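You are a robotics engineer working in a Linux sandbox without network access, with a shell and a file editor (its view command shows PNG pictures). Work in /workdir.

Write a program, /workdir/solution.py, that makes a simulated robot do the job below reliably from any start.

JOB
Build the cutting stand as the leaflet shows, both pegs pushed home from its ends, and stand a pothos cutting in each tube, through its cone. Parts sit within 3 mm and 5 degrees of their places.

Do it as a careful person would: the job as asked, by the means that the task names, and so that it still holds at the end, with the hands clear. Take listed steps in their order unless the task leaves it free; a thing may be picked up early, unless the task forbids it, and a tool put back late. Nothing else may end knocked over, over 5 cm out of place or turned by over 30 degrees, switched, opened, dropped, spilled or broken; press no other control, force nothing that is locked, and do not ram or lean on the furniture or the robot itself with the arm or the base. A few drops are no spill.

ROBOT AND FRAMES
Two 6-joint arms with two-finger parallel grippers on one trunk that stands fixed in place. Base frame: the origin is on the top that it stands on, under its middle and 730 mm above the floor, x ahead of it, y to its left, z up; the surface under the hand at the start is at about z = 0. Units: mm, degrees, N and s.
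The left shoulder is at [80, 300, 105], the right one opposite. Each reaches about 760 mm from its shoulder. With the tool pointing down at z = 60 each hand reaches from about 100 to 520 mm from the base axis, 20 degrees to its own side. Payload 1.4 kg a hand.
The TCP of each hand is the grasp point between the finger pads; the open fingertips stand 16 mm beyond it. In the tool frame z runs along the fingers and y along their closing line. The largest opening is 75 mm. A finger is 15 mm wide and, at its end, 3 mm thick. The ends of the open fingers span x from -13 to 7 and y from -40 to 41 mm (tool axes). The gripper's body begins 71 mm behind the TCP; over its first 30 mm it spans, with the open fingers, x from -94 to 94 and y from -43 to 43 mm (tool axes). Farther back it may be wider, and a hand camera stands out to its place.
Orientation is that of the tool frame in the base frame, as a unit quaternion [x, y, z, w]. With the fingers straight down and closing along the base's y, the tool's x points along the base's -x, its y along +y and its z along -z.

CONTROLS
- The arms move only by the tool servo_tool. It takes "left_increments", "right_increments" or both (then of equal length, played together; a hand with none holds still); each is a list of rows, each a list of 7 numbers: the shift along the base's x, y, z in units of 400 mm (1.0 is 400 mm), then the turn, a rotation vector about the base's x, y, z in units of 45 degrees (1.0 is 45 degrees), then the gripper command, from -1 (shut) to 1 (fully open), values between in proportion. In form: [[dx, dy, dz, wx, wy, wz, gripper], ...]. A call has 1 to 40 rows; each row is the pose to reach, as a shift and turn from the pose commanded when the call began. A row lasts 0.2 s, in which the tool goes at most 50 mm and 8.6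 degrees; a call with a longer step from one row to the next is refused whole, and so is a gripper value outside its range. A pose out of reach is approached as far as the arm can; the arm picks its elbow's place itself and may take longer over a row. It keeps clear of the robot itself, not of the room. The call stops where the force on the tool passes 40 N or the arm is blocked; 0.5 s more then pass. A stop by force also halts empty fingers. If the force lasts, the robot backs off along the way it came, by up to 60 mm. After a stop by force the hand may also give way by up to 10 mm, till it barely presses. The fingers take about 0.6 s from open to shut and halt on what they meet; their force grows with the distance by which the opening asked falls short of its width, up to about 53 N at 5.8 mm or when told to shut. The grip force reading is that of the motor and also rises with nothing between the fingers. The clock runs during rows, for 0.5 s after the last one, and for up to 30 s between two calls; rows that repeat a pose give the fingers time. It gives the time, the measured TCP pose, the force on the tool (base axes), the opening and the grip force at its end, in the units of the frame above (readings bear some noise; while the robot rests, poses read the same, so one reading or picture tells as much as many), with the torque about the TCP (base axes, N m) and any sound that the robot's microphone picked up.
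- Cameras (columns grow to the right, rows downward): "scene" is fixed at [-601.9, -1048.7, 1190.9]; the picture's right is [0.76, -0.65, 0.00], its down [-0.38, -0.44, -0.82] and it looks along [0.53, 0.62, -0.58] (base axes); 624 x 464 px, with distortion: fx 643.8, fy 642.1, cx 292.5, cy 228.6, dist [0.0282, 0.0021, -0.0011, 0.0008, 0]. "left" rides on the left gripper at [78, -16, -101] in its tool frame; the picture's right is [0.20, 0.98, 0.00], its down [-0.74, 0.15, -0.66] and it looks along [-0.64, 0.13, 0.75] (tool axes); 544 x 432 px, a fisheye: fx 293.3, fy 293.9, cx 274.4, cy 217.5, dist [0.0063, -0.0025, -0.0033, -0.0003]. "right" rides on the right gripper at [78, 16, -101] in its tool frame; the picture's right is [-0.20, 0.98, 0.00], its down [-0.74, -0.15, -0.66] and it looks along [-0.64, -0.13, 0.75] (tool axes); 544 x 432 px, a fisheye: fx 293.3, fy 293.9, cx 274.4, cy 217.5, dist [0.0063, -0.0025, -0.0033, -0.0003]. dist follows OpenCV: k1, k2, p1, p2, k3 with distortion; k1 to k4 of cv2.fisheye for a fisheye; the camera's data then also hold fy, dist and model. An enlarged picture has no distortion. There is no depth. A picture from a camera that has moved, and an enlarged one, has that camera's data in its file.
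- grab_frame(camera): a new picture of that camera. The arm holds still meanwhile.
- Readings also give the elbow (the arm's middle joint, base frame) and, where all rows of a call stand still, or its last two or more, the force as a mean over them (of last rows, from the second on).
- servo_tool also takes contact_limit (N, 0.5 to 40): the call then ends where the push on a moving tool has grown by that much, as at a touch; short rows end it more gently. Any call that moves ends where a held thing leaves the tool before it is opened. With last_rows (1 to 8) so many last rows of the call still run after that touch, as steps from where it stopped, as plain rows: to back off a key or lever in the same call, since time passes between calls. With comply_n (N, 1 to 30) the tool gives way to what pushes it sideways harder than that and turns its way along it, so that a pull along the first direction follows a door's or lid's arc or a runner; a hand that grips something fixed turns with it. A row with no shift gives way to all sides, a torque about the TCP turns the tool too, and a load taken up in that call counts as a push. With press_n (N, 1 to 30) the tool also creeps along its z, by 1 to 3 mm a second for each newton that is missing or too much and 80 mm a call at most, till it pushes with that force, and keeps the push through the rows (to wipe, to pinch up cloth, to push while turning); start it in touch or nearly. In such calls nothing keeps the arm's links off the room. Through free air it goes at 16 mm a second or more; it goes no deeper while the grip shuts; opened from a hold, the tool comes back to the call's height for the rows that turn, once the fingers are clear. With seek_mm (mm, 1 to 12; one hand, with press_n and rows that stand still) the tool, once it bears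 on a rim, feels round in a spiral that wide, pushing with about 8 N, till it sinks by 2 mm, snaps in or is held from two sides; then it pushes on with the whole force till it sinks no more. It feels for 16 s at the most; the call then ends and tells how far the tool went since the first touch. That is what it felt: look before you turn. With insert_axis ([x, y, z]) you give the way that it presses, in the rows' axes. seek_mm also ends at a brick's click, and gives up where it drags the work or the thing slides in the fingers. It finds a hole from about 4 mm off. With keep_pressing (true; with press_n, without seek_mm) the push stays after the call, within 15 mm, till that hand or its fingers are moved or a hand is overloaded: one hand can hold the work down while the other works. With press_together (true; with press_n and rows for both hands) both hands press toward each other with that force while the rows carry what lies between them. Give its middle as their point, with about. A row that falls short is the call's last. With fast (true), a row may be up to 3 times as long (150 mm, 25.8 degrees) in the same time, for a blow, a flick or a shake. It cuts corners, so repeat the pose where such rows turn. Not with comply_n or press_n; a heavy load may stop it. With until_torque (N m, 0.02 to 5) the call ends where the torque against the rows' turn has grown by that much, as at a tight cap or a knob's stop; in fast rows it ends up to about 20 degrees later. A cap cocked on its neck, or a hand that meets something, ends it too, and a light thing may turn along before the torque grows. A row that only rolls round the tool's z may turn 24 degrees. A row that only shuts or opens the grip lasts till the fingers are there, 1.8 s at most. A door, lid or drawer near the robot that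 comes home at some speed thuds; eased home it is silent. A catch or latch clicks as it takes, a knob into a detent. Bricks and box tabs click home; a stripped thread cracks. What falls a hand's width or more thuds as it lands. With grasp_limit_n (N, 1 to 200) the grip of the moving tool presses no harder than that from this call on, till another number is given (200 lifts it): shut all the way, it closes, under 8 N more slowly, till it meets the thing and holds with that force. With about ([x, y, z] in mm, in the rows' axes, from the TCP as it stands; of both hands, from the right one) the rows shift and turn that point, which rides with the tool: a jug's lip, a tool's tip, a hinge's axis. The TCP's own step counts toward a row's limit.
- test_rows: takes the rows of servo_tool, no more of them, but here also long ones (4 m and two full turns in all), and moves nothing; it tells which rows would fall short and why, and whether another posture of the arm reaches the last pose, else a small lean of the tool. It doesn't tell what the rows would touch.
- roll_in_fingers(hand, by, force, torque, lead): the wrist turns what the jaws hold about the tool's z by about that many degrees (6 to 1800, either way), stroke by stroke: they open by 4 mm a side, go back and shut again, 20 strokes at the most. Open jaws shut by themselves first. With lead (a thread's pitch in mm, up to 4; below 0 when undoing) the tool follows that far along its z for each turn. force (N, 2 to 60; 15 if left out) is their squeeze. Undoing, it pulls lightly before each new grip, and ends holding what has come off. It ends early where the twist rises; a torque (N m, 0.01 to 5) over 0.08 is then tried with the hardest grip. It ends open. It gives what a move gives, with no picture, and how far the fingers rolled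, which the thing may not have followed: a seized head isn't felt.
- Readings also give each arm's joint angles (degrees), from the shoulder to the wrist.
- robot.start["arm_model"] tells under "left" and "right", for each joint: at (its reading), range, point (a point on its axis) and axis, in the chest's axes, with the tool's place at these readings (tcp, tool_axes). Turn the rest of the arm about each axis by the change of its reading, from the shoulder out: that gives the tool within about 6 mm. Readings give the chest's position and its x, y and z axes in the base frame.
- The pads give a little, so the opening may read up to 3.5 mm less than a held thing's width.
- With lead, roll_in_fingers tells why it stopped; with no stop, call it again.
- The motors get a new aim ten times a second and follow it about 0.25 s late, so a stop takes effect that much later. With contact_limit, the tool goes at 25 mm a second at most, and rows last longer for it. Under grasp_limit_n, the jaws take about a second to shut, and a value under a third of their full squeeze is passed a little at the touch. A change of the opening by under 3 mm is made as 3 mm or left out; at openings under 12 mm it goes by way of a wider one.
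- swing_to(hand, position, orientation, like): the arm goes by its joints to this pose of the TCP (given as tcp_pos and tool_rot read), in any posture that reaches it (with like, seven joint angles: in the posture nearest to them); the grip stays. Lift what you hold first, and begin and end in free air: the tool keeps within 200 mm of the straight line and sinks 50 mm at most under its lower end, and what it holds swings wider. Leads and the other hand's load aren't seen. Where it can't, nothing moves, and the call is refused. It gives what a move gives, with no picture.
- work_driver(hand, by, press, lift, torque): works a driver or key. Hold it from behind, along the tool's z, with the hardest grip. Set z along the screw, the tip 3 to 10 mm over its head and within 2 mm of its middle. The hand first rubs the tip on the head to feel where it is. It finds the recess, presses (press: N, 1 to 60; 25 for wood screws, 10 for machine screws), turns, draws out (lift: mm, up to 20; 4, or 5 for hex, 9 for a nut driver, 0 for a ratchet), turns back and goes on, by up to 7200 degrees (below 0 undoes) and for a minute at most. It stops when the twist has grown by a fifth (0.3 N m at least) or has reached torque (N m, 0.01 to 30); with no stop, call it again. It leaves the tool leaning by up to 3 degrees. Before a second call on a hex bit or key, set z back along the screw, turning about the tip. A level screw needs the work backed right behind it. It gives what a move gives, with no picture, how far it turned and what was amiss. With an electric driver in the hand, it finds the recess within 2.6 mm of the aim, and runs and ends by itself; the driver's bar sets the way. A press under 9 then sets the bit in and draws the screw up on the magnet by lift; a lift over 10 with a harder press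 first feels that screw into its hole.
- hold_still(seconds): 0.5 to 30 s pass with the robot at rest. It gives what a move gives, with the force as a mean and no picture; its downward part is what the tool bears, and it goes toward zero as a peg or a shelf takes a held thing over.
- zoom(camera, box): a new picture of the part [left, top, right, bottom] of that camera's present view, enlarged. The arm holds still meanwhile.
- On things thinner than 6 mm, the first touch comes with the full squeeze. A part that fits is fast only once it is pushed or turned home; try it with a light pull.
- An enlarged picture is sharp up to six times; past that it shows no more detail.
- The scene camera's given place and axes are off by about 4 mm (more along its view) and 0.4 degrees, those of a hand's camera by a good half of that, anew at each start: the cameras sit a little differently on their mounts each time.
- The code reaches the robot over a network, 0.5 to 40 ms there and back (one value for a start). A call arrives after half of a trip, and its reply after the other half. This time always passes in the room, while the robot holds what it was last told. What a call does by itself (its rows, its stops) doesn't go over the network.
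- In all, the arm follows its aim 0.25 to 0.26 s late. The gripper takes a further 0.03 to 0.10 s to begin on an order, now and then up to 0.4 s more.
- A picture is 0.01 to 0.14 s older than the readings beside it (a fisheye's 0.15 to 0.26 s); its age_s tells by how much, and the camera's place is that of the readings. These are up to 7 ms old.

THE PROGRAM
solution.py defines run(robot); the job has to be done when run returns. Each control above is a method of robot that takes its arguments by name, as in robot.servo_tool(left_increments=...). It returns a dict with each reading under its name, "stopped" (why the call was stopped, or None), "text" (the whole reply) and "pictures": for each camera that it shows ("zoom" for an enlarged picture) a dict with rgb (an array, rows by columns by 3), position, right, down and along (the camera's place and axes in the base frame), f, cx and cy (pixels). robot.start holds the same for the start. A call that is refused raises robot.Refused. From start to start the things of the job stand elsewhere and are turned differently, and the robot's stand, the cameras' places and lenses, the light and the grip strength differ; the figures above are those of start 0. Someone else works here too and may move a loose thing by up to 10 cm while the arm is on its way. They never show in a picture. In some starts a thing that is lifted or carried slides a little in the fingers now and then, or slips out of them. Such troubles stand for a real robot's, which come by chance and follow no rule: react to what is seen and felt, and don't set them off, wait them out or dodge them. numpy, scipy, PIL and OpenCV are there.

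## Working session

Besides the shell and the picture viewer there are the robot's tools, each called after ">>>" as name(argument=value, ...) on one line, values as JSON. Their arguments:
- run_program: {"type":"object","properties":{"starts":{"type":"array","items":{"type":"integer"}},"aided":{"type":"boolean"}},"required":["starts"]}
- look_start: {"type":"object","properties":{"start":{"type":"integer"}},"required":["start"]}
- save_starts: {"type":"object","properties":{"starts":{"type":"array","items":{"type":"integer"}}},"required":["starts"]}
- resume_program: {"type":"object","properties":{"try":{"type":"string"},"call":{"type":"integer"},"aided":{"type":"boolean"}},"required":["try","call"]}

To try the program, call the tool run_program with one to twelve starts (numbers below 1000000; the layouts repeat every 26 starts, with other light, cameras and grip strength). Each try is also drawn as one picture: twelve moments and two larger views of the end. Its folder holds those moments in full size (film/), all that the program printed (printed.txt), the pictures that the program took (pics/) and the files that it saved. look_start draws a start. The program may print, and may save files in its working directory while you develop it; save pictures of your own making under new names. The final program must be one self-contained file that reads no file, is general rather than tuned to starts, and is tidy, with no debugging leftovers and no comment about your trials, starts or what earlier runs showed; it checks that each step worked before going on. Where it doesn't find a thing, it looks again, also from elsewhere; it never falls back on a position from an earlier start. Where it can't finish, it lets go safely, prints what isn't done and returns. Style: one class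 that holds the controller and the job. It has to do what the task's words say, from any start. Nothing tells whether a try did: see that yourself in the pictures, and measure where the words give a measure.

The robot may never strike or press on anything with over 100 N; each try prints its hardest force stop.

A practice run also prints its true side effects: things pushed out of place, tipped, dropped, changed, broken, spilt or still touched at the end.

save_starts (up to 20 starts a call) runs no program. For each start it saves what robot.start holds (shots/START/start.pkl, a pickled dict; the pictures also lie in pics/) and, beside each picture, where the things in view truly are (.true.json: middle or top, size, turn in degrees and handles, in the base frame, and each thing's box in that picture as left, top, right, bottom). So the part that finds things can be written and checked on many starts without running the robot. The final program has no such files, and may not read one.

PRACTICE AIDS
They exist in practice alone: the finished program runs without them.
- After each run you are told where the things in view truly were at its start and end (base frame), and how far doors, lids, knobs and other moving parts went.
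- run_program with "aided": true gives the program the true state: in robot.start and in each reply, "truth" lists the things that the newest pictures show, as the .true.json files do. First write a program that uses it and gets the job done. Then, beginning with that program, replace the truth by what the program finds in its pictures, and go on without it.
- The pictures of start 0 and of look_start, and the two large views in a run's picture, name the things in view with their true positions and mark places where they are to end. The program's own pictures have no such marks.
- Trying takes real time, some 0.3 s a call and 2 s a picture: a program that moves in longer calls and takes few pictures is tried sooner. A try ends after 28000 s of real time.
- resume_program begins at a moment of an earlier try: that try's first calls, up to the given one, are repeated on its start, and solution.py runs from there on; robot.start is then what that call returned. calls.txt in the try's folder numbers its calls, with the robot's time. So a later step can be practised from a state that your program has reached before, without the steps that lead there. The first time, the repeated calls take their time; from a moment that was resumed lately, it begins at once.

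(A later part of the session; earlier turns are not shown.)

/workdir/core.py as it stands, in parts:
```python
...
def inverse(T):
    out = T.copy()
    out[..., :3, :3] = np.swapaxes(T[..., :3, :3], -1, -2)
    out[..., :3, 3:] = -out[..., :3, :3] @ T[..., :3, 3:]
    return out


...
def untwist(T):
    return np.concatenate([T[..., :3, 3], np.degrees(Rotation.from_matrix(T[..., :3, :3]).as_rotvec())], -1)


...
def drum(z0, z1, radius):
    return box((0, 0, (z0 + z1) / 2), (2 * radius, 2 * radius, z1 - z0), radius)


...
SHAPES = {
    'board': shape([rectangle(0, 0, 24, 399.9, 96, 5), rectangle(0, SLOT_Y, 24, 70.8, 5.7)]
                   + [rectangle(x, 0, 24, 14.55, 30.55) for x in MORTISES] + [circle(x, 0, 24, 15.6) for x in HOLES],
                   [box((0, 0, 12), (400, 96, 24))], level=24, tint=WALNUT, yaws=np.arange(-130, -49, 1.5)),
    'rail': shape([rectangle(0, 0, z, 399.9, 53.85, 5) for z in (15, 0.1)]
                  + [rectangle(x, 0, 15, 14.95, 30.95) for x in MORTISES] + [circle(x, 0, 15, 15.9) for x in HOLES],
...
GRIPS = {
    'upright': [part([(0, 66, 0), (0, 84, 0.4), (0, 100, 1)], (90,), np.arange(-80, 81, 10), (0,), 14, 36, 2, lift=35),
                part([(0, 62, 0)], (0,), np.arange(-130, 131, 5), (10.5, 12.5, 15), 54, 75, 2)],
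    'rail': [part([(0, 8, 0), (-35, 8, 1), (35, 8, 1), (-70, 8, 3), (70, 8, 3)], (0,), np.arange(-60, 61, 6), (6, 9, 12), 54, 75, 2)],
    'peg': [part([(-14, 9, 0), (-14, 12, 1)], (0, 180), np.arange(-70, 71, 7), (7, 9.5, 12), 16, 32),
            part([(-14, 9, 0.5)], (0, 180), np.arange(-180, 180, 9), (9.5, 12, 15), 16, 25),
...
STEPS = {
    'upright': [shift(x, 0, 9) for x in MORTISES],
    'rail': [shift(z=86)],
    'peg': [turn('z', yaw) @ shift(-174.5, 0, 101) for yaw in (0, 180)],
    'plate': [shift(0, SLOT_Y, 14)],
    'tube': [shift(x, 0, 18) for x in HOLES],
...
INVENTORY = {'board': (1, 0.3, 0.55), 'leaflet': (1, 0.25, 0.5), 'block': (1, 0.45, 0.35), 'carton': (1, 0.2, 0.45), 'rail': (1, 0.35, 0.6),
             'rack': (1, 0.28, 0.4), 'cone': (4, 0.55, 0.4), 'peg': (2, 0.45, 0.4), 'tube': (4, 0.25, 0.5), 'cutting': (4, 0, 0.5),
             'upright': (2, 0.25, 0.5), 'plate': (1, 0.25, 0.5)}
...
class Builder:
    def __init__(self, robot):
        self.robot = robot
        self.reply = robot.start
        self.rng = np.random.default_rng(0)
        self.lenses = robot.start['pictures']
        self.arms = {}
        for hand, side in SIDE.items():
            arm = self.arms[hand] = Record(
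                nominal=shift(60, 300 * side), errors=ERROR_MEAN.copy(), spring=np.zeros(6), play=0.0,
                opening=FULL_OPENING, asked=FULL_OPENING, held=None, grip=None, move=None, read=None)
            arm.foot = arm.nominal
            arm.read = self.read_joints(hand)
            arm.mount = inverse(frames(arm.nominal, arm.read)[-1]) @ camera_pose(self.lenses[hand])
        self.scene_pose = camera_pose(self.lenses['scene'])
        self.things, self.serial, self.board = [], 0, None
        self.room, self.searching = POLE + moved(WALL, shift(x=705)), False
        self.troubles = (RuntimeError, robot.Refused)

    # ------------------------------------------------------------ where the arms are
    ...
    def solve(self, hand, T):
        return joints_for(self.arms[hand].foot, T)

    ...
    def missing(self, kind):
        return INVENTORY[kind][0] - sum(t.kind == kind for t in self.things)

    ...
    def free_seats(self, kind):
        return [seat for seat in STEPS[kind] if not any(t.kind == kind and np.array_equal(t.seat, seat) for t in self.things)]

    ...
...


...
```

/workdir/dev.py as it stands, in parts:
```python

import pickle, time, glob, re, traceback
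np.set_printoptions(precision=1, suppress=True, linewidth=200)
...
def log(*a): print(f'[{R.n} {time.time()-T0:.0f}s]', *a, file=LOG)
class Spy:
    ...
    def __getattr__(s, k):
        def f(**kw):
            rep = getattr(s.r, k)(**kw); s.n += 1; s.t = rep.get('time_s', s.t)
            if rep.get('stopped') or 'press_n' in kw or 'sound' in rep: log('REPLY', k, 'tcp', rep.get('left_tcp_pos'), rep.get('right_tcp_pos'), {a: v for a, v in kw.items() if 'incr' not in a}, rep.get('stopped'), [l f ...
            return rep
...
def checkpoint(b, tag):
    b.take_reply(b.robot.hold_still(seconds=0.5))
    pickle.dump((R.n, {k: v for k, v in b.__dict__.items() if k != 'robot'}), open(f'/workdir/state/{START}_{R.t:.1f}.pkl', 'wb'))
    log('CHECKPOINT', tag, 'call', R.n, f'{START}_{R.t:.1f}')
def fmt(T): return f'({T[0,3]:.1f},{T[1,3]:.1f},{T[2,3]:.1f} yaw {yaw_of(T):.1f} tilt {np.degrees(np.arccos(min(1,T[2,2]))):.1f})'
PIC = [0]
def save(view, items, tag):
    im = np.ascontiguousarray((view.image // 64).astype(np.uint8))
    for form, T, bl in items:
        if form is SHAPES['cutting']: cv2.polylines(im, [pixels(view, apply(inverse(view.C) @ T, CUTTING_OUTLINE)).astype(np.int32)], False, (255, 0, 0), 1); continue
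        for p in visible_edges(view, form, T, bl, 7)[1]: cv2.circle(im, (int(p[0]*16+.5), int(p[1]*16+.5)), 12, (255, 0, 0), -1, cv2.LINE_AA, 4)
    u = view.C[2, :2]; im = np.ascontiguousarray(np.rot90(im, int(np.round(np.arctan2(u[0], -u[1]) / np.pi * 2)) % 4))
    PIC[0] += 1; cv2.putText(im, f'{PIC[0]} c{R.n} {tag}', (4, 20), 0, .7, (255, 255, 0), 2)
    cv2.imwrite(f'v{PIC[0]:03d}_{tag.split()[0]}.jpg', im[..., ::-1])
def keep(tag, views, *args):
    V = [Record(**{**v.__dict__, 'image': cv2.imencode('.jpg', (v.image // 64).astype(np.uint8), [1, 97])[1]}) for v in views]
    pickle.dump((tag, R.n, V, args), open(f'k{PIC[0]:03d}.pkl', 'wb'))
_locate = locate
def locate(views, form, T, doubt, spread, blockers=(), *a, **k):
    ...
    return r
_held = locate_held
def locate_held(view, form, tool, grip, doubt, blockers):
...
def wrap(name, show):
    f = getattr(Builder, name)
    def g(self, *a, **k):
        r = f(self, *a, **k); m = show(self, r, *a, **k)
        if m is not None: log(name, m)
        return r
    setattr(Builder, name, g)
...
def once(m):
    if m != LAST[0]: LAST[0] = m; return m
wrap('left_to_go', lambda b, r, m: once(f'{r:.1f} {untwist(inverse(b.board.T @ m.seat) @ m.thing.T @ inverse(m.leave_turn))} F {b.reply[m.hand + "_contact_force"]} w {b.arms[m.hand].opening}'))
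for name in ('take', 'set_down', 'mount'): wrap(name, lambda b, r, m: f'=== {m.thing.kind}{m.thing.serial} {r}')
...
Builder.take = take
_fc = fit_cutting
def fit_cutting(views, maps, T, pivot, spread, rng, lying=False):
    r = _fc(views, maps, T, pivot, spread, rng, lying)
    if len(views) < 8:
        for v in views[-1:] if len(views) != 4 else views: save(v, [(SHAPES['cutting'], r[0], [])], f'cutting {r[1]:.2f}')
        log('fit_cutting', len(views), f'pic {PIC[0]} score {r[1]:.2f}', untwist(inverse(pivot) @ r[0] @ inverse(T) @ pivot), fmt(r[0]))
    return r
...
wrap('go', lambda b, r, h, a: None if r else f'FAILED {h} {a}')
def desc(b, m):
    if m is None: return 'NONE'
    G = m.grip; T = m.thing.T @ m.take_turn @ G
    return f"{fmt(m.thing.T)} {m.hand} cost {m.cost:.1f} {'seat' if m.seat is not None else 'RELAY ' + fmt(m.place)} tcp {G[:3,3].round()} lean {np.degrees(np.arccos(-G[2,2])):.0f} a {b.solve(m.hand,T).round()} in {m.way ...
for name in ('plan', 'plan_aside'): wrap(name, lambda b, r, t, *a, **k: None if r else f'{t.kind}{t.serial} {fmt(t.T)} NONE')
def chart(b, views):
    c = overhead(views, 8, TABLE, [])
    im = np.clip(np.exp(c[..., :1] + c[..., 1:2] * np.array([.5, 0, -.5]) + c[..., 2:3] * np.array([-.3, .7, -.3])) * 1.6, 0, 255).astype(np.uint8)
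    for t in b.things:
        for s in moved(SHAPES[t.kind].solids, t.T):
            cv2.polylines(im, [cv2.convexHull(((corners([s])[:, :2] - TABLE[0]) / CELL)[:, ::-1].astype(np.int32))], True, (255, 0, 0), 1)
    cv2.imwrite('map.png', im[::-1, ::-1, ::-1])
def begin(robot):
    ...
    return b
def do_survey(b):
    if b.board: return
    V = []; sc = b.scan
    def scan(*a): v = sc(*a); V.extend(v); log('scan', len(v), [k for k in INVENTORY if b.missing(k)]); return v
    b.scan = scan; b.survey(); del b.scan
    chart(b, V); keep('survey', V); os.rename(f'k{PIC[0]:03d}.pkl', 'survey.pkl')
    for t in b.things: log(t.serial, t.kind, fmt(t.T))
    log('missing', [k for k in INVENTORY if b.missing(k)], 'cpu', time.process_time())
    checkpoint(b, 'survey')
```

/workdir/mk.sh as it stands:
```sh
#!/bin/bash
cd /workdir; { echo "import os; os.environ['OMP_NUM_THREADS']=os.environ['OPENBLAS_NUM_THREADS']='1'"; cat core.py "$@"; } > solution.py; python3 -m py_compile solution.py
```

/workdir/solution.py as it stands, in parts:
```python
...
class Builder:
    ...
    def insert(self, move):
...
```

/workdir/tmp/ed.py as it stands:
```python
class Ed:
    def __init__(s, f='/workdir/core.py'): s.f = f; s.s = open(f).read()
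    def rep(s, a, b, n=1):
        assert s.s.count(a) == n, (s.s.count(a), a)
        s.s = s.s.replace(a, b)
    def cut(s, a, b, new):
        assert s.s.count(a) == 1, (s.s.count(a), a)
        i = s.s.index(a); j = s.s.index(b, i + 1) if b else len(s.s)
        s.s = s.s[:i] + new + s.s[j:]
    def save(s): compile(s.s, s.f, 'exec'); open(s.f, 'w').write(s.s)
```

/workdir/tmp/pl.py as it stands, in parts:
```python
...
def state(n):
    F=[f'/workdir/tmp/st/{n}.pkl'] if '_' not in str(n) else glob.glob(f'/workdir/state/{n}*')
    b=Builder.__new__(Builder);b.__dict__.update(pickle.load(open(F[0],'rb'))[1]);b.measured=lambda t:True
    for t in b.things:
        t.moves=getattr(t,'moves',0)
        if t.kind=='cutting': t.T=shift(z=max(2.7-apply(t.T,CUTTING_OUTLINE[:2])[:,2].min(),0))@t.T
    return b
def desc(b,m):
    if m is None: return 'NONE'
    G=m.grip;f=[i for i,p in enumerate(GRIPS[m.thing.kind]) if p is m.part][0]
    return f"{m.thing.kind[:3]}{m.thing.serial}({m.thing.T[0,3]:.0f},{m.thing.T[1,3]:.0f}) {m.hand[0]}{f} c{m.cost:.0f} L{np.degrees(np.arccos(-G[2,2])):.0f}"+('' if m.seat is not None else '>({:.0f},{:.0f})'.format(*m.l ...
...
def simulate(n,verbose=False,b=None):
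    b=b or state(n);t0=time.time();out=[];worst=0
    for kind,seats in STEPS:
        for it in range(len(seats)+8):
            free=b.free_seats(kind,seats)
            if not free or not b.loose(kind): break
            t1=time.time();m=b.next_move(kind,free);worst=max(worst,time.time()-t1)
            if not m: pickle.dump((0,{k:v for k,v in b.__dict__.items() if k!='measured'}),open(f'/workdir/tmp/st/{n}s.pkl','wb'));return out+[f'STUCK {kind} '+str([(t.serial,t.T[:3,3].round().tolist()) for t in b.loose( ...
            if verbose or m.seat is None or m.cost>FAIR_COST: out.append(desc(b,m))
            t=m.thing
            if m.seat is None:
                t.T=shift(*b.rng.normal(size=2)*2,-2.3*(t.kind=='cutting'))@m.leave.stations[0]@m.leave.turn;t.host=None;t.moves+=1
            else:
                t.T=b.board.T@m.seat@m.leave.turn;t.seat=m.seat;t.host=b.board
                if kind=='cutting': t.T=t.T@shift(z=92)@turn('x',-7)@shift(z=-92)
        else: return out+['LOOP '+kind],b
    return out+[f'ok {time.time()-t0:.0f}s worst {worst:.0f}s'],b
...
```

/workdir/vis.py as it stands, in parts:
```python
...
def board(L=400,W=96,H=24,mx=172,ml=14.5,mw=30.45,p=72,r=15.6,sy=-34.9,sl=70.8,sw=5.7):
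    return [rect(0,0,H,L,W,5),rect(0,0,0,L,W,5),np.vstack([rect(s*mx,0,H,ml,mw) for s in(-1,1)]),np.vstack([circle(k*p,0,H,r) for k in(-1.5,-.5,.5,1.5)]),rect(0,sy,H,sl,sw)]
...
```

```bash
        path.append((rim - 6, 0, 0, 0.3, 0, 0, way.push / 2))
        self.follow(hand, self.aim_at_seat(move, *np.transpose(path)), 22)
        self.wiggle(hand, self.aim_at_seat(move, rim - 7, push=way.push / 2))
        return self.left_to_go(move) < rim - 4

    def push_in(self, move):
        """Works a part that has found its seat in all the way, with more force where it sticks."""
        hand, kind, way = move.hand, move.thing.kind, ENTRIES[move.thing.kind]
        gaps = np.linspace(way.depth - 7, way.last, int(np.ceil((way.depth - 7 - way.last) / 20)) + 1)
        for start, goal in zip(gaps, gaps[1:]):
            self.wiggle(hand, self.aim_at_seat(move, np.linspace(start, goal, len(GENTLE))))
            for push in way.push * np.array([1, 2]):
                if self.left_to_go(move) > goal + (4 if goal > way.last else 1.5) or (goal == 0 and push == way.push):
                    self.wiggle(hand, self.aim_at_seat(move, max(goal, self.left_to_go(move) - 3), push=push))
            if kind == 'rail':
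                self.check_grip(hand, 6)
        return self.left_to_go(move) < {'rail': 10, 'peg': 23}.get(kind, 3)

    def lower_in(self, move, error):
        """Lowers a round part into its seat and stirs it, under a light push, where it catches."""
        hand, way = move.hand, ENTRIES[move.thing.kind]
        gap = way.depth + 8
        self.line_up(move, gap, *error)
        for goal in (way.depth - 8, way.last) if move.thing.kind == 'tube' else (way.last,):
            self.follow(hand, self.aim_at_seat(move, np.linspace(gap, goal, 8)), 25)
            for k in range(13):
                x, y = min(k * 1.5, 2 + k / 4) * np.array([np.cos(1.3 * k), np.sin(1.3 * k)])
                self.wiggle(hand, self.aim_at_seat(move, max(goal, self.left_to_go(move) - 3), x, y, 0, x / 6, y / 6, way.push), GENTLE[5:])
                if self.left_to_go(move) < goal + 2.5:
                    break
            else:
                return False
            gap = goal
        self.wiggle(hand, self.aim_at_seat(move, way.last, push=way.push / 2), GENTLE[7:])
        if move.thing.kind == 'cutting':
            self.check_grip(hand, 8)
        return move.thing.kind != 'cutting' or self.offset(move.thing, move.seat)[1] < 20 and self.left_to_go(move) < 15

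    def back_out(self, move):
        """Draws the held part out of its seat, if it is in or at it."""
        if move.seat is not None:
            (gap, aside), hover = self.offset(move.thing, move.seat), ENTRIES[move.thing.kind].depth + 12
            if gap < hover - 3 and aside < 40:
                out = (self.board.T @ move.seat @ ENTRIES[move.thing.kind].frame)[:3, 2]
                self.glide(move.hand, shift(*(hover - gap) * out) @ self.tool(move.hand), 25)

    def mount(self, move):
        kind, way = move.thing.kind, ENTRIES[move.thing.kind]
        for attempt in range(4):
            self.sight_seat(move)
            error = self.rng.normal(size=2) * min(attempt / 2, 1.2)
            if self.feel_in(move, error) and self.push_in(move) if len(way.slides) else self.lower_in(move, error):
                return self.release(move, self.before_seat(kind, move.seat, self.left_to_go(move) if kind == 'peg' else 0) @ move.turn)
            self.back_out(move)
        raise RuntimeError(f'the {kind} does not go into its seat')

    def squeeze_home(self, peg):
        """Squeezes a peg that sticks in its hole; the opening of the fingers tells whether its head has met the upright."""
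        seat = self.nearest_seat(peg)
        stations = (self.board.T @ seat)[None]
        ways = {hand: self.access(hand, peg, SQUEEZE, stations, SQUEEZE.symmetry, usable, self.stand()) for hand, usable in self.usable(SQUEEZE).items()}
        move = self.best_move(peg, SQUEEZE, ways, ways)
        if not move:
            raise RuntimeError('no hand can squeeze the peg home')
        hand, way = move.hand, unit(move.take.way)
        self.hover(move, self.board.T @ seat @ move.grip)
        self.find_stand([self.look(hand, self.round_seat(seat))])
        T, peg.lost = self.board.T @ seat @ move.grip, True
        self.glide(hand, shift(*8 * way) @ T)
        self.settle(hand, shift(*8 * way) @ T, 1.0)
        self.wiggle(hand, self.reach(hand, shift(*np.outer(way, np.linspace(8, 0, len(GENTLE)))) @ T))
        self.set_fingers(hand, 0, grasp_limit_n=200)
        self.set_fingers(hand, 0)
        home = abs(self.arms[hand].opening - SQUEEZE.width) < 1
        self.let_go(hand, SQUEEZE.opening, move.take.way)
        if not self.find_again(hand, peg):
            self.find_lost(peg)
        if home and peg.host is self.board:
            self.accept(peg)
        if peg.seat is None:
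            peg.mishaps += 1
            raise RuntimeError('the peg is not home yet')

    # ------------------------------------------------------------ the job

    def advance(self, kind):
        """Does the next thing that a step needs."""
        holding, lost = [hand for hand in SIDE if self.arms[hand].held], [t for t in self.things if t.lost]
        if holding:
            return self.put_away(holding[0])
        if not self.board:
            return self.survey()
        if lost:
            return self.find_lost(lost[0])
        if not self.loose(kind):
            return self.take_stock()
        self.searching = False
        for peg in self.loose('peg'):
            if peg.host is self.board:
                return self.squeeze_home(peg)
        move = self.next_move(kind, self.free_seats(kind))
        if not move:
            raise RuntimeError(f'no {kind} can be brought to its seat')
        move.thing.mishaps += 1
        self.take(move)
        if self.arms[move.hand].held:
            self.set_down(move) if move.seat is None else self.mount(move)
        move.thing.mishaps -= 1

    def step(self, kind):
        """Works at a step until all its seats are filled; False if troubles do not end."""
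        troubles = 0
        for _ in range(12 * len(STEPS[kind]) + 20):
            if not self.free_seats(kind) or troubles > 6 + 2 * len(STEPS[kind]):
                break
            try:
                self.advance(kind)
            except self.troubles as trouble:
                troubles += 1
                print(f'{kind}: {trouble}')
        return not self.free_seats(kind)

    def lay_down(self, hand):
        """Lowers what the hand holds until it bears on something, and lets go."""
        arm = self.arms[hand]
        a = self.solve(hand, shift(z=-np.arange(0, 600, 4)) @ self.tool(hand))
        a = a[:np.cumprod(self.slack(hand, a) > -1).sum()]
        gaps = self.clearance(hand, a, self.obstacles(hand), load=self.load(hand))
        self.follow(hand, a[:np.cumprod(gaps > 0).sum() + 1], 30)
        self.let_go(hand, arm.move.part.opening, (0, 0, HOVER))

    def finish(self):
        """Frees the hands and takes them clear of everything."""
        for hand, arm in self.arms.items():
            for action in (self.put_away, self.lay_down, self.park):
                try:
                    if arm.held or action == self.park:
                        action(hand)
                except self.troubles as trouble:
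                    print(trouble)

    def work(self):
        done = all(self.step(kind) for kind in STEPS)
        self.finish()
        left = [f'{len(self.free_seats(kind))} x {kind}' for kind in STEPS if self.free_seats(kind)]
        print('The stand is built and the cuttings stand in it.' if done else 'Not done: ' + ', '.join(left))


def run(robot):
    Builder(robot).work()
EOF
python3 tmp/e1.py && grep -n "nearer_hand\|self.unknown\|STEPS" core.py; head -30 tmp/ds.py
```

```text
468:STEPS = {
1528:        others = np.array(others + [other[:3, 3] for other in STEPS['cutting'] if not np.array_equal(other, seat)])
1666:        return [seat for seat in STEPS[kind] if not any(t.kind == kind and np.array_equal(t.seat, seat) for t in self.things)]
1680:        if thing.kind in STEPS:
1756:        if thing.kind in STEPS and thing.kind != 'cutting' and best.share < 0.75:
1758:        if best.share > (0.5 if thing.kind in STEPS else INVENTORY[thing.kind][2]):
2077:        for _ in range(12 * len(STEPS[kind]) + 20):
2078:            if not self.free_seats(kind) or troubles > 6 + 2 * len(STEPS[kind]):
2107:        done = all(self.step(kind) for kind in STEPS)
2109:        left = [f'{len(self.free_seats(kind))} x {kind}' for kind in STEPS if self.free_seats(kind)]
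import sys,pickle,cv2,numpy as np,glob
sys.path.insert(0,'/workdir')
from core import *
np.set_printoptions(precision=2,suppress=True,linewidth=170)
def load(n,run=None):
    f=sorted(glob.glob(f'/workdir/runs/{run or "*"}_start{n}/data.pkl'))[-1]
    d=pickle.load(open(f,'rb'));V=[]
    for t,v in d['views']:
        rgb=cv2.imdecode(v['rgb'],1)
        w=make_view(dict(rgb=rgb,f=v['f'],cx=v['centre'][0],cy=v['centre'][1]),v['C'],v['blockers']);w.tag=t;w.rgb=rgb;V.append(w)
    d['views']=V
    t=[t for t in d['truth'] if 'board' in t['name']][0]
    d['fix']=d['board']@inverse(flat(*t['centre'][:2],t['yaw']))
    for t in d['truth']: t['T']=d['fix']@flat(*t['centre'][:2],t['yaw'])
    return d
def sheet(ims,cols=6,size=320,name='/workdir/tmp/o.png'):
    ims=[cv2.resize(i,(size,size),interpolation=cv2.INTER_AREA) for i in ims]
    while len(ims)%cols: ims.append(ims[0]*0)
    cv2.imwrite(name,np.vstack([np.hstack(ims[i:i+cols]) for i in range(0,len(ims),cols)])[...,::-1])
def upright(v):
    "picture turned so that up is up"
    u=v.C[2,:2];k=int(np.round(np.arctan2(u[0],-u[1])/np.pi*2))%4
    return np.ascontiguousarray(np.rot90(v.rgb,k))
def draw(v,form,T,blockers=(),col=(255,0,0),im=None,gap=5):
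    im=v.rgb.copy() if im is None else im
    for p in visible_edges(v,form,T,blockers,gap)[1]: cv2.circle(im,(int(p[0]*16+.5),int(p[1]*16+.5)),10,col,-1,cv2.LINE_AA,4)
    return im
def rect(v,T,ur,vr,s=6,g=10):
    "plane z=0 of T; u right, v up"
    u=np.arange(ur[0],ur[1],1/s);w=np.arange(vr[1],vr[0],-1/s)
```

```bash
cd /workdir; cat > tmp/e2.py <<'EOF'
import sys; sys.path.insert(0,'/workdir/tmp')
from ed import Ed
e=Ed()
e.rep("        self.troubles = (RuntimeError, robot.Refused)\n","")
e.rep("except self.troubles as trouble","except Exception as trouble",2)
e.save()
e=Ed('/workdir/dev.py')
e.rep('''            rep = getattr(s.r, k)(**kw); s.n += 1;''','''            try: rep = getattr(s.r, k)(**kw)
            except s.Refused as x: log('REFUSED', k, x, kw); raise
            s.n += 1;''')
e.cut("_locate = locate","_held = locate_held",'''_bf = best_fit
def best_fit(views, form, T, poses, scores, spread, blockers=()):
    r = _bf(views, form, T, poses, scores, spread, blockers)
    caller = sys._getframe(1).f_code.co_name
    if caller in ('locate', 'locate_along'):
        name = next((k for k, v in SHAPES.items() if v is form), 'stand')
        if 0 < len(views) < 5:
            for v in views: save(v, [(form, r.T, blockers)], f'{name} {r.share:.2f}')
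            keep(caller, views, form if name == 'stand' else name, T, spread, blockers, r.T)
        log(caller, name, len(views), f'pic {PIC[0]} share {r.share:.2f} n {r.count}', 'moved', untwist(inverse(T) @ r.T), fmt(r.T))
    return r
''')
e.rep("import pickle, time,","import sys, pickle, time,")
e.cut("wrap('left_to_go'","_fc = fit_cutting",'''wrap('left_to_go', lambda b, r, m: once(f'{r:.1f} {untwist(inverse(b.board.T @ m.seat) @ m.thing.T @ inverse(m.turn))} F {b.reply[m.hand + "_contact_force"]} w {b.arms[m.hand].opening}'))
for name in ('set_down', 'mount'): wrap(name, lambda b, r, m: f'=== {m.thing.kind}{m.thing.serial} ' + st(b, m.thing))
def st(b, t): return f"{'SEATED' if t.seat is not None else 'LOST' if t.lost else 'loose'} host {t.host and t.host.kind} {fmt(t.T)}"
for name in ('find_lost', 'squeeze_home'): wrap(name, lambda b, r, t, *a: f'=== {t.kind}{t.serial} ' + st(b, t))
wrap('offset', lambda b, r, t, s: f'{t.kind}{t.serial} gap {r[0]:.1f} aside {r[1]:.1f}' if sys._getframe(2).f_code.co_name == 'host_of' and r[1] < 40 else None)
class Abort(BaseException): pass
_adv = Builder.advance
def advance(self, kind):
    if self.board: checkpoint(self, kind)
    try: return _adv(self, kind)
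    except (RuntimeError, R.Refused) as x: log('=== TROUBLE', x, [f.name for f in traceback.extract_tb(x.__traceback__)][2:]); raise
    except Exception: log(traceback.format_exc()); print('crash', traceback.format_exc().splitlines()[-1]); raise Abort
Builder.advance = advance
_take = Builder.take
def take(self, m): log(f'=== take {m.thing.kind}{m.thing.serial} ' + desc(self, m)); return _take(self, m)
Builder.take = take
''')
e.rep('''        for v in views[-1:] if len(views) != 4 else views: save(v, [(SHAPES['cutting'], r[0], [])], f'cutting {r[1]:.2f}')
''','''        for v in views[-1:] if len(views) > 4 else views: save(v, [(SHAPES['cutting'], r[0], [])], f'cutting {r[1]:.2f}')
        keep('cutting', views, T, pivot, spread, r)
''')
e.cut("def desc(b, m):","def chart",'''def desc(b, m):
    G = m.grip; T = m.thing.T @ G; f = [i for i, p in enumerate(GRIPS[m.thing.kind]) if p is m.part]
    return f"{fmt(m.thing.T)} {m.hand}{f} cost {m.cost:.1f} {'seat %.0f' % m.seat[0,3] if m.seat is not None else 'RELAY ' + fmt(m.leave.stations[0])} tcp {G[:3,3].round()} lean {np.degrees(np.arccos(-G[2,2])):.0f} a {b.solve(m.hand,T).round()}"
''')
e.cut("        for t in b.things:\n            if t.seat is not None:","    return b\n","")
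e.cut("def do_survey(b):",None,'''_stock = Builder.take_stock
def take_stock(b):
    V = []; sc = b.scan
    def scan(*a): v = sc(*a); V.extend(v); log('scan', len(v), [k for k in INVENTORY if b.missing(k)]); return v
    b.scan = scan
    try: _stock(b)
    finally: del b.scan
    chart(b, V); keep('survey', V); os.rename(f'k{PIC[0]:03d}.pkl', 'survey.pkl')
    for t in b.things: log(t.serial, t.kind, fmt(t.T))
    log('=== missing', [k for k in INVENTORY if b.missing(k)], 'cpu', time.process_time())
Builder.take_stock = take_stock
_search = Builder.search
def search(b, thing, views, region):
    PIC[0] += 1; keep('search', views, thing.serial, region); log('search', f'k{PIC[0]:03d}', len(views), region); return _search(b, thing, views, region)
Builder.search = search
''')
e.rep("{k: v for k, v in b.__dict__.items() if k != 'robot'}","{k: v for k, v in b.__dict__.items() if k not in ('robot', 'scan')}")
e.save()
EOF
python3 tmp/e2.py
cat > dev_b.py <<'EOF'
def run(robot):
    b = begin(robot)
    try:
        b.work()
        log('=== END', [k for k in STEPS if b.free_seats(k)], 'sim', R.t, 'cpu', time.process_time())
    except Abort: pass
EOF
python3 - <<'EOF'
import sys; sys.path.insert(0,'/workdir/tmp')
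from ed import Ed
e=Ed('/workdir/tmp/pl.py')
e.rep("        t.moves=getattr(t,'moves',0)","        t.moves=getattr(t,'moves',0);t.lost=getattr(t,'lost',False)")
e.rep("b.measured=lambda t:True\n","b.measured=lambda t:True;b.searching=False\n")
e.rep("for kind,seats in STEPS:","for kind,seats in STEPS.items():")
e.rep("b.free_seats(kind,seats)","b.free_seats(kind)")
e.rep("m.leave.turn","m.turn",2)
e.save()
EOF
cd tmp; time python3 pl.py -v 9; cd ..; ./mk.sh dev.py dev_b.py; du -sh state runs; df -h /workdir | tail -1; python3 -m pyflakes core.py 2>&1 | head
```

```text
9 upr8(517,-420) r0 c3 L50 | upr7(515,-360) r0 c3 L60 | rai5(288,-48) r0 c5 L24 | peg14(451,-334) r0 c10 L14 | peg15(498,472) l0 c9 L28>(283,-88) | peg15(282,-88) r0 c6 L49 | pla9(521,-495) r0 c5 L56 | tub17(412,223) l0 c4 L40 | tub19(427,342) l0 c4 L40 | tub18(343,500) l0 c3 L30 | cut22(371,185) l0 c4 L60>(385,463) | tub16(346,222) r0 c4 L50 | con13(249,-546) r0 c2 L30 | con11(413,-535) r0 c2 L30 | con12(155,-223) l0 c4 L40 | con10(181,-77) l0 c2 L30 | cut21(243,10) r0 c4 L90 | cut20(593,250) l0 c8 L90 | cut23(660,346) l0 c4 L90 | cut22(384,465) l0 c6 L60 | ok 15s worst 2s
469M	state
2.6G	runs
/dev/vda        252G  4.6G   77G   6% /
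python3.13: No module named pyflakes
real	0m16.036s
user	0m15.609s
sys	0m0.260s
```

>>> run_program(starts=[61,53,56,59,60,55])

```text
start 61: the program ran to its end; ended at 7001 s after 3384 calls; force stops 0; side effects: pc cutting3 is still touched; picture: runs/026_start61/film.png
truly, at the start (base frame, mm): walnut base board middle [408.0, -60.0, 12.0], turned -97.0 degrees; walnut rail middle [288.0, -50.0, 8.0], turned -90.0 degrees; walnut upright middle [515.0, -362.0, 64.0], turned -87.0 degrees; locking peg middle [499.0, 471.0, 9.0], turned 76.0 degrees; walnut upright middle [518.0, -422.0, 64.0], turned -87.0 degrees; locking peg middle [452.0, -335.0, 9.0], turned -79.0 degrees; brass name plate middle [521.0, -497.0, 28.0], turned -87.0 degrees; glass tube middle [412.0, 221.0, 53.0], turned -107.0 degrees; ceramic cone middle [181.0, -79.0, 15.0], turned -18.0 degrees; pothos cutting middle [637.0, 229.0, 4.0], turned 169.0 degrees; glass tube middle [346.0, 220.0, 53.0], turned -169.0 degrees; ceramic cone middle [414.0, -537.0, 15.0], turned -18.0 degrees; pothos cutting middle [625.0, 362.0, 15.0], turned 99.0 degrees; glass tube middle [428.0, 341.0, 53.0], turned 176.0 degrees; ceramic cone middle [155.0, -224.0, 15.0], turned 55.0 degrees; pothos cutting middle [324.0, 290.0, 15.0], turned 139.0 degrees
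truly, at the end (base frame, mm): walnut base board middle [407.0, -60.0, 12.0], turned -97.0 degrees; walnut rail middle [406.0, -60.0, 94.0], turned -97.0 degrees; walnut upright middle [427.0, 111.0, 66.0], turned -97.0 degrees; locking peg middle [428.0, 115.0, 110.0], turned 83.0 degrees; walnut upright middle [386.0, -231.0, 66.0], turned -97.0 degrees; locking peg middle [385.0, -236.0, 110.0], turned -98.0 degrees; brass name plate middle [372.0, -56.0, 30.0], turned -97.0 degrees; glass tube middle [403.0, -96.0, 71.0], turned -144.0 degrees; ceramic cone middle [419.0, 47.0, 126.0], turned 20.0 degrees; pothos cutting middle [637.0, 229.0, 4.0], turned 169.0 degrees; glass tube middle [394.0, -167.0, 71.0], turned 155.0 degrees; ceramic cone middle [403.0, -96.0, 126.0], turned 51.0 degrees; pothos cutting middle [625.0, 362.0, 15.0], turned 99.0 degrees; glass tube middle [411.0, -24.0, 71.0], turned 139.0 degrees; ceramic cone middle [410.0, -24.0, 126.0], turned 154.0 degrees; pothos cutting middle [396.0, 432.0, 20.0], turned -40.0 degrees
cutting: the right arm was stopped: stopped in row 1 (right hand): the held thing left the tool; the commanded pose is now the measured one
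cutting: the cutting cannot be found
cutting: the cutting cannot be found
cutting: the cutting cannot be found
cutting: no hand can look at that place
cutting: the cutting cannot be found
cutting: no hand can look at that place
cutting: the cutting cannot be found
cutting: no hand can look at that place
cutting: the cutting cannot be found
cutting: the cutting cannot be found
cutting: the cutting cannot be found
cutting: the cutting cannot be found
cutting: the cutting cannot be found
cutting: no hand can look at that place
Not done: 4 x cutting

start 53: the program ran to its end; ended at 1342 s after 571 calls; force stops 0; side effects: none; picture: runs/026_start53/film.png
truly, at the start (base frame, mm): walnut base board middle [443.0, 133.0, 12.0], turned -88.0 degrees; walnut rail middle [307.0, 146.0, 8.0], turned -96.0 degrees; walnut upright middle [627.0, -122.0, 64.0], turned -101.0 degrees; locking peg middle [223.0, 290.0, 9.0], turned -94.0 degrees; walnut upright middle [616.0, -181.0, 64.0], turned -101.0 degrees; locking peg middle [318.0, -121.0, 9.0], turned 163.0 degrees; brass name plate middle [602.0, -255.0, 28.0], turned -101.0 degrees; glass tube middle [522.0, 672.0, 53.0], turned 54.0 degrees; ceramic cone middle [351.0, -270.0, 15.0], turned -12.0 degrees; pothos cutting middle [351.0, 471.0, 15.0], turned -46.0 degrees; glass tube middle [176.0, 306.0, 53.0], turned 12.0 degrees; ceramic cone middle [468.0, -126.0, 15.0], turned -50.0 degrees; pothos cutting middle [692.0, 506.0, 15.0], turned 123.0 degrees; glass tube middle [318.0, 662.0, 53.0], turned 180.0 degrees; ceramic cone middle [408.0, -349.0, 15.0], turned 67.0 degrees; pothos cutting middle [445.0, 484.0, 15.0], turned -75.0 degrees
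truly, at the end (base frame, mm): walnut base board middle [442.0, 133.0, 12.0], turned -88.0 degrees; walnut rail middle [443.0, 133.0, 94.0], turned 92.0 degrees; walnut upright middle [436.0, 305.0, 66.0], turned -88.0 degrees; locking peg middle [437.0, 310.0, 110.0], turned 91.0 degrees; walnut upright middle [448.0, -39.0, 66.0], turned -88.0 degrees; locking peg middle [448.0, -44.0, 110.0], turned -86.0 degrees; glass tube middle [522.0, 672.0, 53.0], turned 54.0 degrees; ceramic cone middle [351.0, -270.0, 15.0], turned -12.0 degrees; pothos cutting middle [351.0, 471.0, 15.0], turned -46.0 degrees; glass tube middle [176.0, 306.0, 53.0], turned 12.0 degrees; ceramic cone middle [468.0, -126.0, 15.0], turned -50.0 degrees; pothos cutting middle [692.0, 506.0, 15.0], turned 123.0 degrees; glass tube middle [318.0, 662.0, 53.0], turned 180.0 degrees; ceramic cone middle [408.0, -349.0, 15.0], turned 67.0 degrees; pothos cutting middle [445.0, 484.0, 15.0], turned -75.0 degrees; glass tube middle [140.0, 460.0, 53.0], turned -169.0 degrees
plate: the plate slipped out of the right hand
plate: no plate can be brought to its seat
plate: no plate can be brought to its seat
plate: no plate can be brought to its seat
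plate: no plate can be brought to its seat
plate: no plate can be brought to its seat
plate: no plate can be brought to its seat
plate: no plate can be brought to its seat
plate: no plate can be brought to its seat
Not done: 1 x plate, 4 x tube, 4 x cone, 4 x cutting

start 56: the program ran to its end; ended at 6760 s after 3165 calls; force stops 0; side effects: pc cutting2 broken; picture: runs/026_start56/film.png
truly, at the start (base frame, mm): walnut base board middle [413.0, -100.0, 12.0], turned -90.0 degrees; walnut rail middle [276.0, -134.0, 8.0], turned -90.0 degrees; walnut upright middle [546.0, -413.0, 64.0], turned -96.0 degrees; locking peg middle [184.0, 200.0, 9.0], turned -121.0 degrees; walnut upright middle [540.0, -472.0, 64.0], turned -96.0 degrees; locking peg middle [288.0, -529.0, 9.0], turned 47.0 degrees; brass name plate middle [532.0, -547.0, 28.0], turned -96.0 degrees; ceramic cone middle [357.0, -377.0, 15.0], turned 45.0 degrees; pothos cutting middle [354.0, 290.0, 15.0], turned -5.0 degrees; glass tube middle [360.0, 377.0, 53.0], turned -76.0 degrees; ceramic cone middle [439.0, -555.0, 15.0], turned 67.0 degrees; pothos cutting middle [403.0, 133.0, 2.0], turned 57.0 degrees; glass tube middle [191.0, 116.0, 53.0], turned 179.0 degrees; ceramic cone middle [199.0, -384.0, 15.0], turned 179.0 degrees; pothos cutting middle [211.0, 275.0, 15.0], turned 142.0 degrees; glass tube middle [662.0, 140.0, 53.0], turned 156.0 degrees
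truly, at the end (base frame, mm): walnut base board middle [412.0, -100.0, 12.0], turned -90.0 degrees; walnut rail middle [412.0, -100.0, 94.0], turned -90.0 degrees; walnut upright middle [412.0, 72.0, 66.0], turned -90.0 degrees; locking peg middle [413.0, 77.0, 110.0], turned 89.0 degrees; walnut upright middle [412.0, -272.0, 66.0], turned -90.0 degrees; locking peg middle [411.0, -277.0, 110.0], turned -91.0 degrees; brass name plate middle [378.0, -99.0, 30.0], turned -90.0 degrees; glass tube middle [412.0, 8.0, 71.0], turned -141.0 degrees; ceramic cone middle [412.0, 7.0, 126.0], turned 105.0 degrees; pothos cutting middle [439.0, -74.0, 136.0], turned -112.0 degrees; glass tube middle [413.0, -64.0, 71.0], turned -136.0 degrees; ceramic cone middle [412.0, -209.0, 126.0], turned 112.0 degrees; pothos cutting middle [361.0, 187.0, 20.0], turned 94.0 degrees; glass tube middle [412.0, -208.0, 71.0], turned 118.0 degrees; ceramic cone middle [412.0, -64.0, 126.0], turned -76.0 degrees; pothos cutting middle [148.0, 332.0, 22.0], turned 51.0 degrees
cutting: the left arm was stopped: stopped in row 4 (left hand): the held thing left the tool; the commanded pose is now the measured one
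cutting: the left arm was stopped: stopped in row 1 (left hand): the held thing left the tool; the commanded pose is now the measured one
cutting: the fingers missed the cutting
cutting: the fingers missed the cutting
cutting: the cutting cannot be found
cutting: no hand can look at that place
cutting: the cutting cannot be found
cutting: the cutting cannot be found
cutting: the cutting cannot be found
cutting: the cutting cannot be found
cutting: the cutting cannot be found
cutting: the cutting cannot be found
cutting: the cutting cannot be found
cutting: the cutting cannot be found
cutting: the cutting cannot be found
Not done: 4 x cutting

start 59: the program ran to its end; ended at 7318 s after 3319 calls; force stops 0; side effects: none; picture: runs/026_start59/film.png
truly, at the start (base frame, mm): walnut base board middle [413.0, 50.0, 12.0], turned -90.0 degrees; walnut rail middle [293.0, 110.0, 8.0], turned -91.0 degrees; walnut upright middle [526.0, -246.0, 64.0], turned -87.0 degrees; locking peg middle [168.0, 183.0, 9.0], turned -5.0 degrees; walnut upright middle [529.0, -306.0, 64.0], turned -87.0 degrees; locking peg middle [242.0, -165.0, 9.0], turned 87.0 degrees; brass name plate middle [532.0, -381.0, 28.0], turned -87.0 degrees; glass tube middle [325.0, 469.0, 53.0], turned 165.0 degrees; ceramic cone middle [311.0, -198.0, 15.0], turned -165.0 degrees; pothos cutting middle [297.0, 398.0, 2.0], turned 89.0 degrees; glass tube middle [585.0, 301.0, 53.0], turned -21.0 degrees; ceramic cone middle [180.0, -245.0, 15.0], turned -66.0 degrees; pothos cutting middle [411.0, 350.0, 14.0], turned -15.0 degrees; glass tube middle [208.0, 531.0, 53.0], turned 17.0 degrees; ceramic cone middle [708.0, -297.0, 15.0], turned -175.0 degrees; pothos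 cutting middle [529.0, 590.0, 15.0], turned 69.0 degrees
truly, at the end (base frame, mm): walnut base board middle [394.0, -19.0, 12.0], turned -82.0 degrees; walnut rail middle [402.0, -205.0, 97.0], turned -77.0 degrees; walnut upright middle [364.0, -36.0, 81.0], turned -77.0 degrees; locking peg middle [362.0, -28.0, 125.0], turned 104.0 degrees; walnut upright middle [439.0, -371.0, 57.0], turned -77.0 degrees; locking peg middle [443.0, -384.0, 100.0], turned -74.0 degrees; brass name plate middle [321.0, -178.0, 3.0], turned 60.0 degrees; glass tube middle [387.0, -257.0, 29.0], turned 176.0 degrees; ceramic cone middle [406.0, -211.0, 119.0], turned 50.0 degrees; pothos cutting middle [351.0, 457.0, 2.0], turned 86.0 degrees; glass tube middle [522.0, -124.0, 15.0], turned -171.0 degrees; ceramic cone middle [240.0, -472.0, 15.0], turned -131.0 degrees; pothos cutting middle [214.0, 657.0, 20.0], turned 73.0 degrees; glass tube middle [340.0, -230.0, 15.0], turned -11.0 degrees; ceramic cone middle [439.0, -283.0, 113.0], turned 117.0 degrees; pothos cutting middle [529.0, 590.0, 15.0], turned 69.0 degrees
tube: the tube slipped out of the right hand
cutting: the cutting slipped out of the right hand
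cutting: the fingers missed the cutting
cutting: the cutting cannot be seen in the hand
cutting: the cutting cannot be seen in the hand
cutting: the fingers missed the cutting
cutting: the stand is not where it was
cutting: the board cannot be found
cutting: the board cannot be found
cutting: the board cannot be found
cutting: the board cannot be found
cutting: the board cannot be found
cutting: the board cannot be found
cutting: the board cannot be found
cutting: the board cannot be found
cutting: the board cannot be found
Not done: 4 x cutting

start 60: the program ran to its end; ended at 2790 s after 1198 calls; force stops 0; side effects: none; picture: runs/026_start60/film.png
truly, at the start (base frame, mm): walnut base board middle [363.0, 0.0, 12.0], turned -90.0 degrees; walnut rail middle [161.0, 19.0, 8.0], turned -104.0 degrees; walnut upright middle [459.0, -259.0, 64.0], turned -93.0 degrees; locking peg middle [275.0, 10.0, 9.0], turned -118.0 degrees; walnut upright middle [456.0, -319.0, 64.0], turned -93.0 degrees; locking peg middle [235.0, -274.0, 9.0], turned 57.0 degrees; brass name plate middle [453.0, -394.0, 28.0], turned -93.0 degrees; glass tube middle [317.0, 465.0, 53.0], turned 9.0 degrees; ceramic cone middle [567.0, -370.0, 15.0], turned 83.0 degrees; pothos cutting middle [207.0, 555.0, 15.0], turned -56.0 degrees; glass tube middle [278.0, 112.0, 53.0], turned 36.0 degrees; ceramic cone middle [366.0, -408.0, 15.0], turned -26.0 degrees; pothos cutting middle [231.0, 352.0, 2.0], turned 46.0 degrees; glass tube middle [381.0, 382.0, 53.0], turned 147.0 degrees; ceramic cone middle [205.0, -372.0, 15.0], turned 177.0 degrees; pothos cutting middle [343.0, 242.0, 14.0], turned 20.0 degrees
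truly, at the end (base frame, mm): walnut base board middle [362.0, -1.0, 12.0], turned -90.0 degrees; walnut rail middle [363.0, 0.0, 94.0], turned -90.0 degrees; walnut upright middle [362.0, 172.0, 66.0], turned -90.0 degrees; locking peg middle [362.0, 177.0, 110.0], turned 90.0 degrees; brass name plate middle [399.0, -642.0, 3.0], turned -79.0 degrees; glass tube middle [317.0, 465.0, 53.0], turned 9.0 degrees; ceramic cone middle [567.0, -370.0, 15.0], turned 83.0 degrees; pothos cutting middle [207.0, 555.0, 15.0], turned -56.0 degrees; glass tube middle [278.0, 112.0, 53.0], turned 36.0 degrees; ceramic cone middle [366.0, -408.0, 15.0], turned -26.0 degrees; pothos cutting middle [231.0, 352.0, 2.0], turned 46.0 degrees; glass tube middle [381.0, 382.0, 53.0], turned 147.0 degrees; ceramic cone middle [205.0, -372.0, 15.0], turned 177.0 degrees; pothos cutting middle [361.0, 241.0, 2.0], turned 44.0 degrees; glass tube middle [626.0, 318.0, 53.0], turned -152.0 degrees; pothos cutting middle [418.0, 581.0, 21.0], turned -147.0 degrees
upright: the fingers missed the cutting
peg: the fingers missed the cutting
plate: the plate does not go into its seat
plate: the plate is not where it was
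plate: the fingers missed the plate
plate: the fingers missed the plate
plate: the fingers missed the plate
plate: the fingers missed the plate
plate: the plate does not go into its seat
plate: the fingers missed the plate
plate: the fingers missed the plate
Not done: 1 x plate, 4 x tube, 4 x cone, 4 x cutting

start 55: the program ran to its end; ended at 5731 s after 2738 calls; force stops 0; side effects: none; picture: runs/026_start55/film.png
truly, at the start (base frame, mm): walnut base board middle [425.0, -265.0, 12.0], turned -89.0 degrees; walnut rail middle [209.0, -411.0, 8.0], turned -100.0 degrees; walnut upright middle [489.0, -562.0, 64.0], turned -88.0 degrees; locking peg middle [259.0, 26.0, 9.0], turned -10.0 degrees; walnut upright middle [491.0, -622.0, 64.0], turned -88.0 degrees; locking peg middle [416.0, -638.0, 9.0], turned 59.0 degrees; brass name plate middle [494.0, -697.0, 28.0], turned -88.0 degrees; glass tube middle [124.0, -47.0, 53.0], turned 30.0 degrees; ceramic cone middle [352.0, -555.0, 15.0], turned -50.0 degrees; pothos cutting middle [192.0, 123.0, 20.0], turned 88.0 degrees; glass tube middle [420.0, 243.0, 53.0], turned 63.0 degrees; ceramic cone middle [676.0, -554.0, 15.0], turned 21.0 degrees; pothos cutting middle [417.0, 91.0, 15.0], turned 131.0 degrees; ceramic cone middle [329.0, -758.0, 15.0], turned -130.0 degrees; pothos cutting middle [284.0, -65.0, 20.0], turned 162.0 degrees; glass tube middle [652.0, 265.0, 53.0], turned -101.0 degrees
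truly, at the end (base frame, mm): walnut base board middle [425.0, -265.0, 12.0], turned -89.0 degrees; walnut rail middle [209.0, -411.0, 8.0], turned -100.0 degrees; walnut upright middle [266.0, -543.0, 27.0], turned -165.0 degrees; locking peg middle [259.0, 26.0, 9.0], turned -10.0 degrees; walnut upright middle [427.0, -437.0, 66.0], turned -89.0 degrees; locking peg middle [416.0, -638.0, 9.0], turned 59.0 degrees; brass name plate middle [494.0, -697.0, 28.0], turned -88.0 degrees; glass tube middle [124.0, -47.0, 53.0], turned 30.0 degrees; ceramic cone middle [352.0, -555.0, 15.0], turned -50.0 degrees; pothos cutting middle [192.0, 123.0, 20.0], turned 88.0 degrees; glass tube middle [420.0, 243.0, 53.0], turned 63.0 degrees; ceramic cone middle [676.0, -554.0, 15.0], turned 21.0 degrees; pothos cutting middle [417.0, 91.0, 15.0], turned 131.0 degrees; ceramic cone middle [329.0, -758.0, 15.0], turned -130.0 degrees; pothos cutting middle [284.0, -65.0, 20.0], turned 162.0 degrees; glass tube middle [652.0, 265.0, 53.0], turned -101.0 degrees
upright: the upright cannot be seen in the hand
upright: the upright cannot be found
upright: the upright cannot be found
upright: the upright cannot be found
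upright: the upright cannot be found
upright: the upright cannot be found
upright: the upright cannot be found
upright: the upright cannot be found
upright: the upright cannot be found
upright: the upright cannot be found
upright: the upright cannot be found
Not done: 1 x upright, 1 x rail, 2 x peg, 1 x plate, 4 x tube, 4 x cone, 4 x cutting
```

```bash
cd /workdir
for s in 61 56; do echo "--- $s"; grep -E "===|FAILED|REFUSED" runs/026_start$s/log.txt | grep -v SEATED | cut -c1-210 | awk 'NR>1' | grep -vE "take (upright|rail|peg|plate|tube|cone)|mount === peg" | head -16; done
```

```text
--- 61
[380 918s] set_down === peg15 loose host None (307.1,58.4,0.2 yaw -135.5 tilt 0.1)
[580 1430s] === take cutting22 (372.2,184.8,2.7 yaw 135.2 tilt 84.4) left[0] cost 3.4 RELAY (434.2,550.2,5.8 yaw -149.8 tilt 83.0) tcp [ -5.   0. 145.] lean 60 a [ 11.   9. 120.  52.  24.  90.]
[603 1478s] set_down === cutting22 LOST host None (434.2,550.2,5.8 yaw -92.8 tilt 83.0)
[617 1493s] find_lost === cutting22 loose host None (453.6,534.0,6.6 yaw -38.8 tilt 91.4)
[786 1897s] === take cutting21 (242.6,8.7,2.7 yaw 122.7 tilt 84.3) right[0] cost 4.4 seat 108 tcp [ -4.   1. 142.] lean 90 a [ 78.  45.  67.  57.  11. -27.]
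[802 1935s] === TROUBLE the right arm was stopped: stopped in row 1 (right hand): the held thing left the tool; the commanded pose is now the measured one ['take', 'take', 'let_go', 'command']
[996 2388s] === TROUBLE the cutting cannot be found ['g', 'find_lost']
[1202 2868s] === TROUBLE the cutting cannot be found ['g', 'find_lost']
[1397 3328s] === TROUBLE the cutting cannot be found ['g', 'find_lost']
[1546 3629s] === TROUBLE no hand can look at that place ['g', 'find_lost', 'search', 'search', 'look_closely', 'close_views']
[1746 4064s] === TROUBLE the cutting cannot be found ['g', 'find_lost']
[1888 4352s] === TROUBLE no hand can look at that place ['g', 'find_lost', 'search', 'search', 'look_closely', 'close_views']
[2081 4811s] === TROUBLE the cutting cannot be found ['g', 'find_lost']
[2229 5175s] === TROUBLE no hand can look at that place ['g', 'find_lost', 'search', 'search', 'look_closely', 'close_views']
[2426 5669s] === TROUBLE the cutting cannot be found ['g', 'find_lost']
[2623 6174s] === TROUBLE the cutting cannot be found ['g', 'find_lost']
--- 56
[725 1754s] === take cutting20 (245.8,167.8,3.4 yaw 102.5 tilt 84.2) left[0] cost 3.2 seat 36 tcp [ -4.  -0. 142.] lean 90 a [ 11. -22. 146.  57.  -6. -91.]
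[736 1776s] === TROUBLE the left arm was stopped: stopped in row 4 (left hand): the held thing left the tool; the commanded pose is now the measured one ['take', 'take', 'g', 'set_fingers', 'command']
[787 1870s] find_lost === cutting20 loose host None (55.3,417.2,5.1 yaw 50.7 tilt 90.9)
[788 1873s] === take cutting23 (484.8,61.8,2.7 yaw 57.9 tilt 79.1) left[1] cost 8.5 RELAY (195.1,-159.9,5.0 yaw 177.3 tilt 90.0) tcp [-13.   8. 164.] lean 60 a [-54.  18. 144. -21. -64.  45.]
[800 1902s] === TROUBLE the left arm was stopped: stopped in row 1 (left hand): the held thing left the tool; the commanded pose is now the measured one ['take', 'take', 'g', 'set_fingers', 'command']
[851 1998s] find_lost === cutting23 loose host None (232.0,155.2,5.4 yaw 95.2 tilt 91.0)
[876 2034s] === take cutting21 (244.9,358.5,2.9 yaw -118.5 tilt 80.0) left[0] cost 2.9 seat -36 tcp [ -2.  -3. 142.] lean 90 a [-15.   5. 123.  38.  -9.  25.]
[890 2062s] === TROUBLE the fingers missed the cutting ['take', 'take']
[904 2082s] find_lost === cutting21 loose host None (246.4,359.2,2.7 yaw -120.3 tilt 78.6)
[905 2084s] === take cutting23 (232.0,155.2,5.4 yaw 95.2 tilt 91.0) left[0] cost 7.4 seat 108 tcp [-11.   8. 130.] lean 90 a [-21.  28.  97.  58.   1. -25.]
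[923 2120s] === TROUBLE the fingers missed the cutting ['take', 'take']
[937 2140s] find_lost === cutting23 loose host None (232.1,155.7,5.7 yaw 94.6 tilt 91.1)
[938 2143s] === take cutting21 (246.4,359.2,2.7 yaw -120.3 tilt 78.6) left[0] cost 3.8 seat -36 tcp [ -4.  -8. 144.] lean 75 a [-17.  16. 109.  54. -15.  19.]
[979 2245s] mount === cutting21 LOST host board (394.7,-66.1,23.1 yaw -111.2 tilt 0.1)
[1004 2290s] find_lost === board1 loose host None (394.6,-103.9,0.0 yaw -90.5 tilt 0.0)
[1189 2541s] === TROUBLE the cutting cannot be found ['g', 'find_lost']
```

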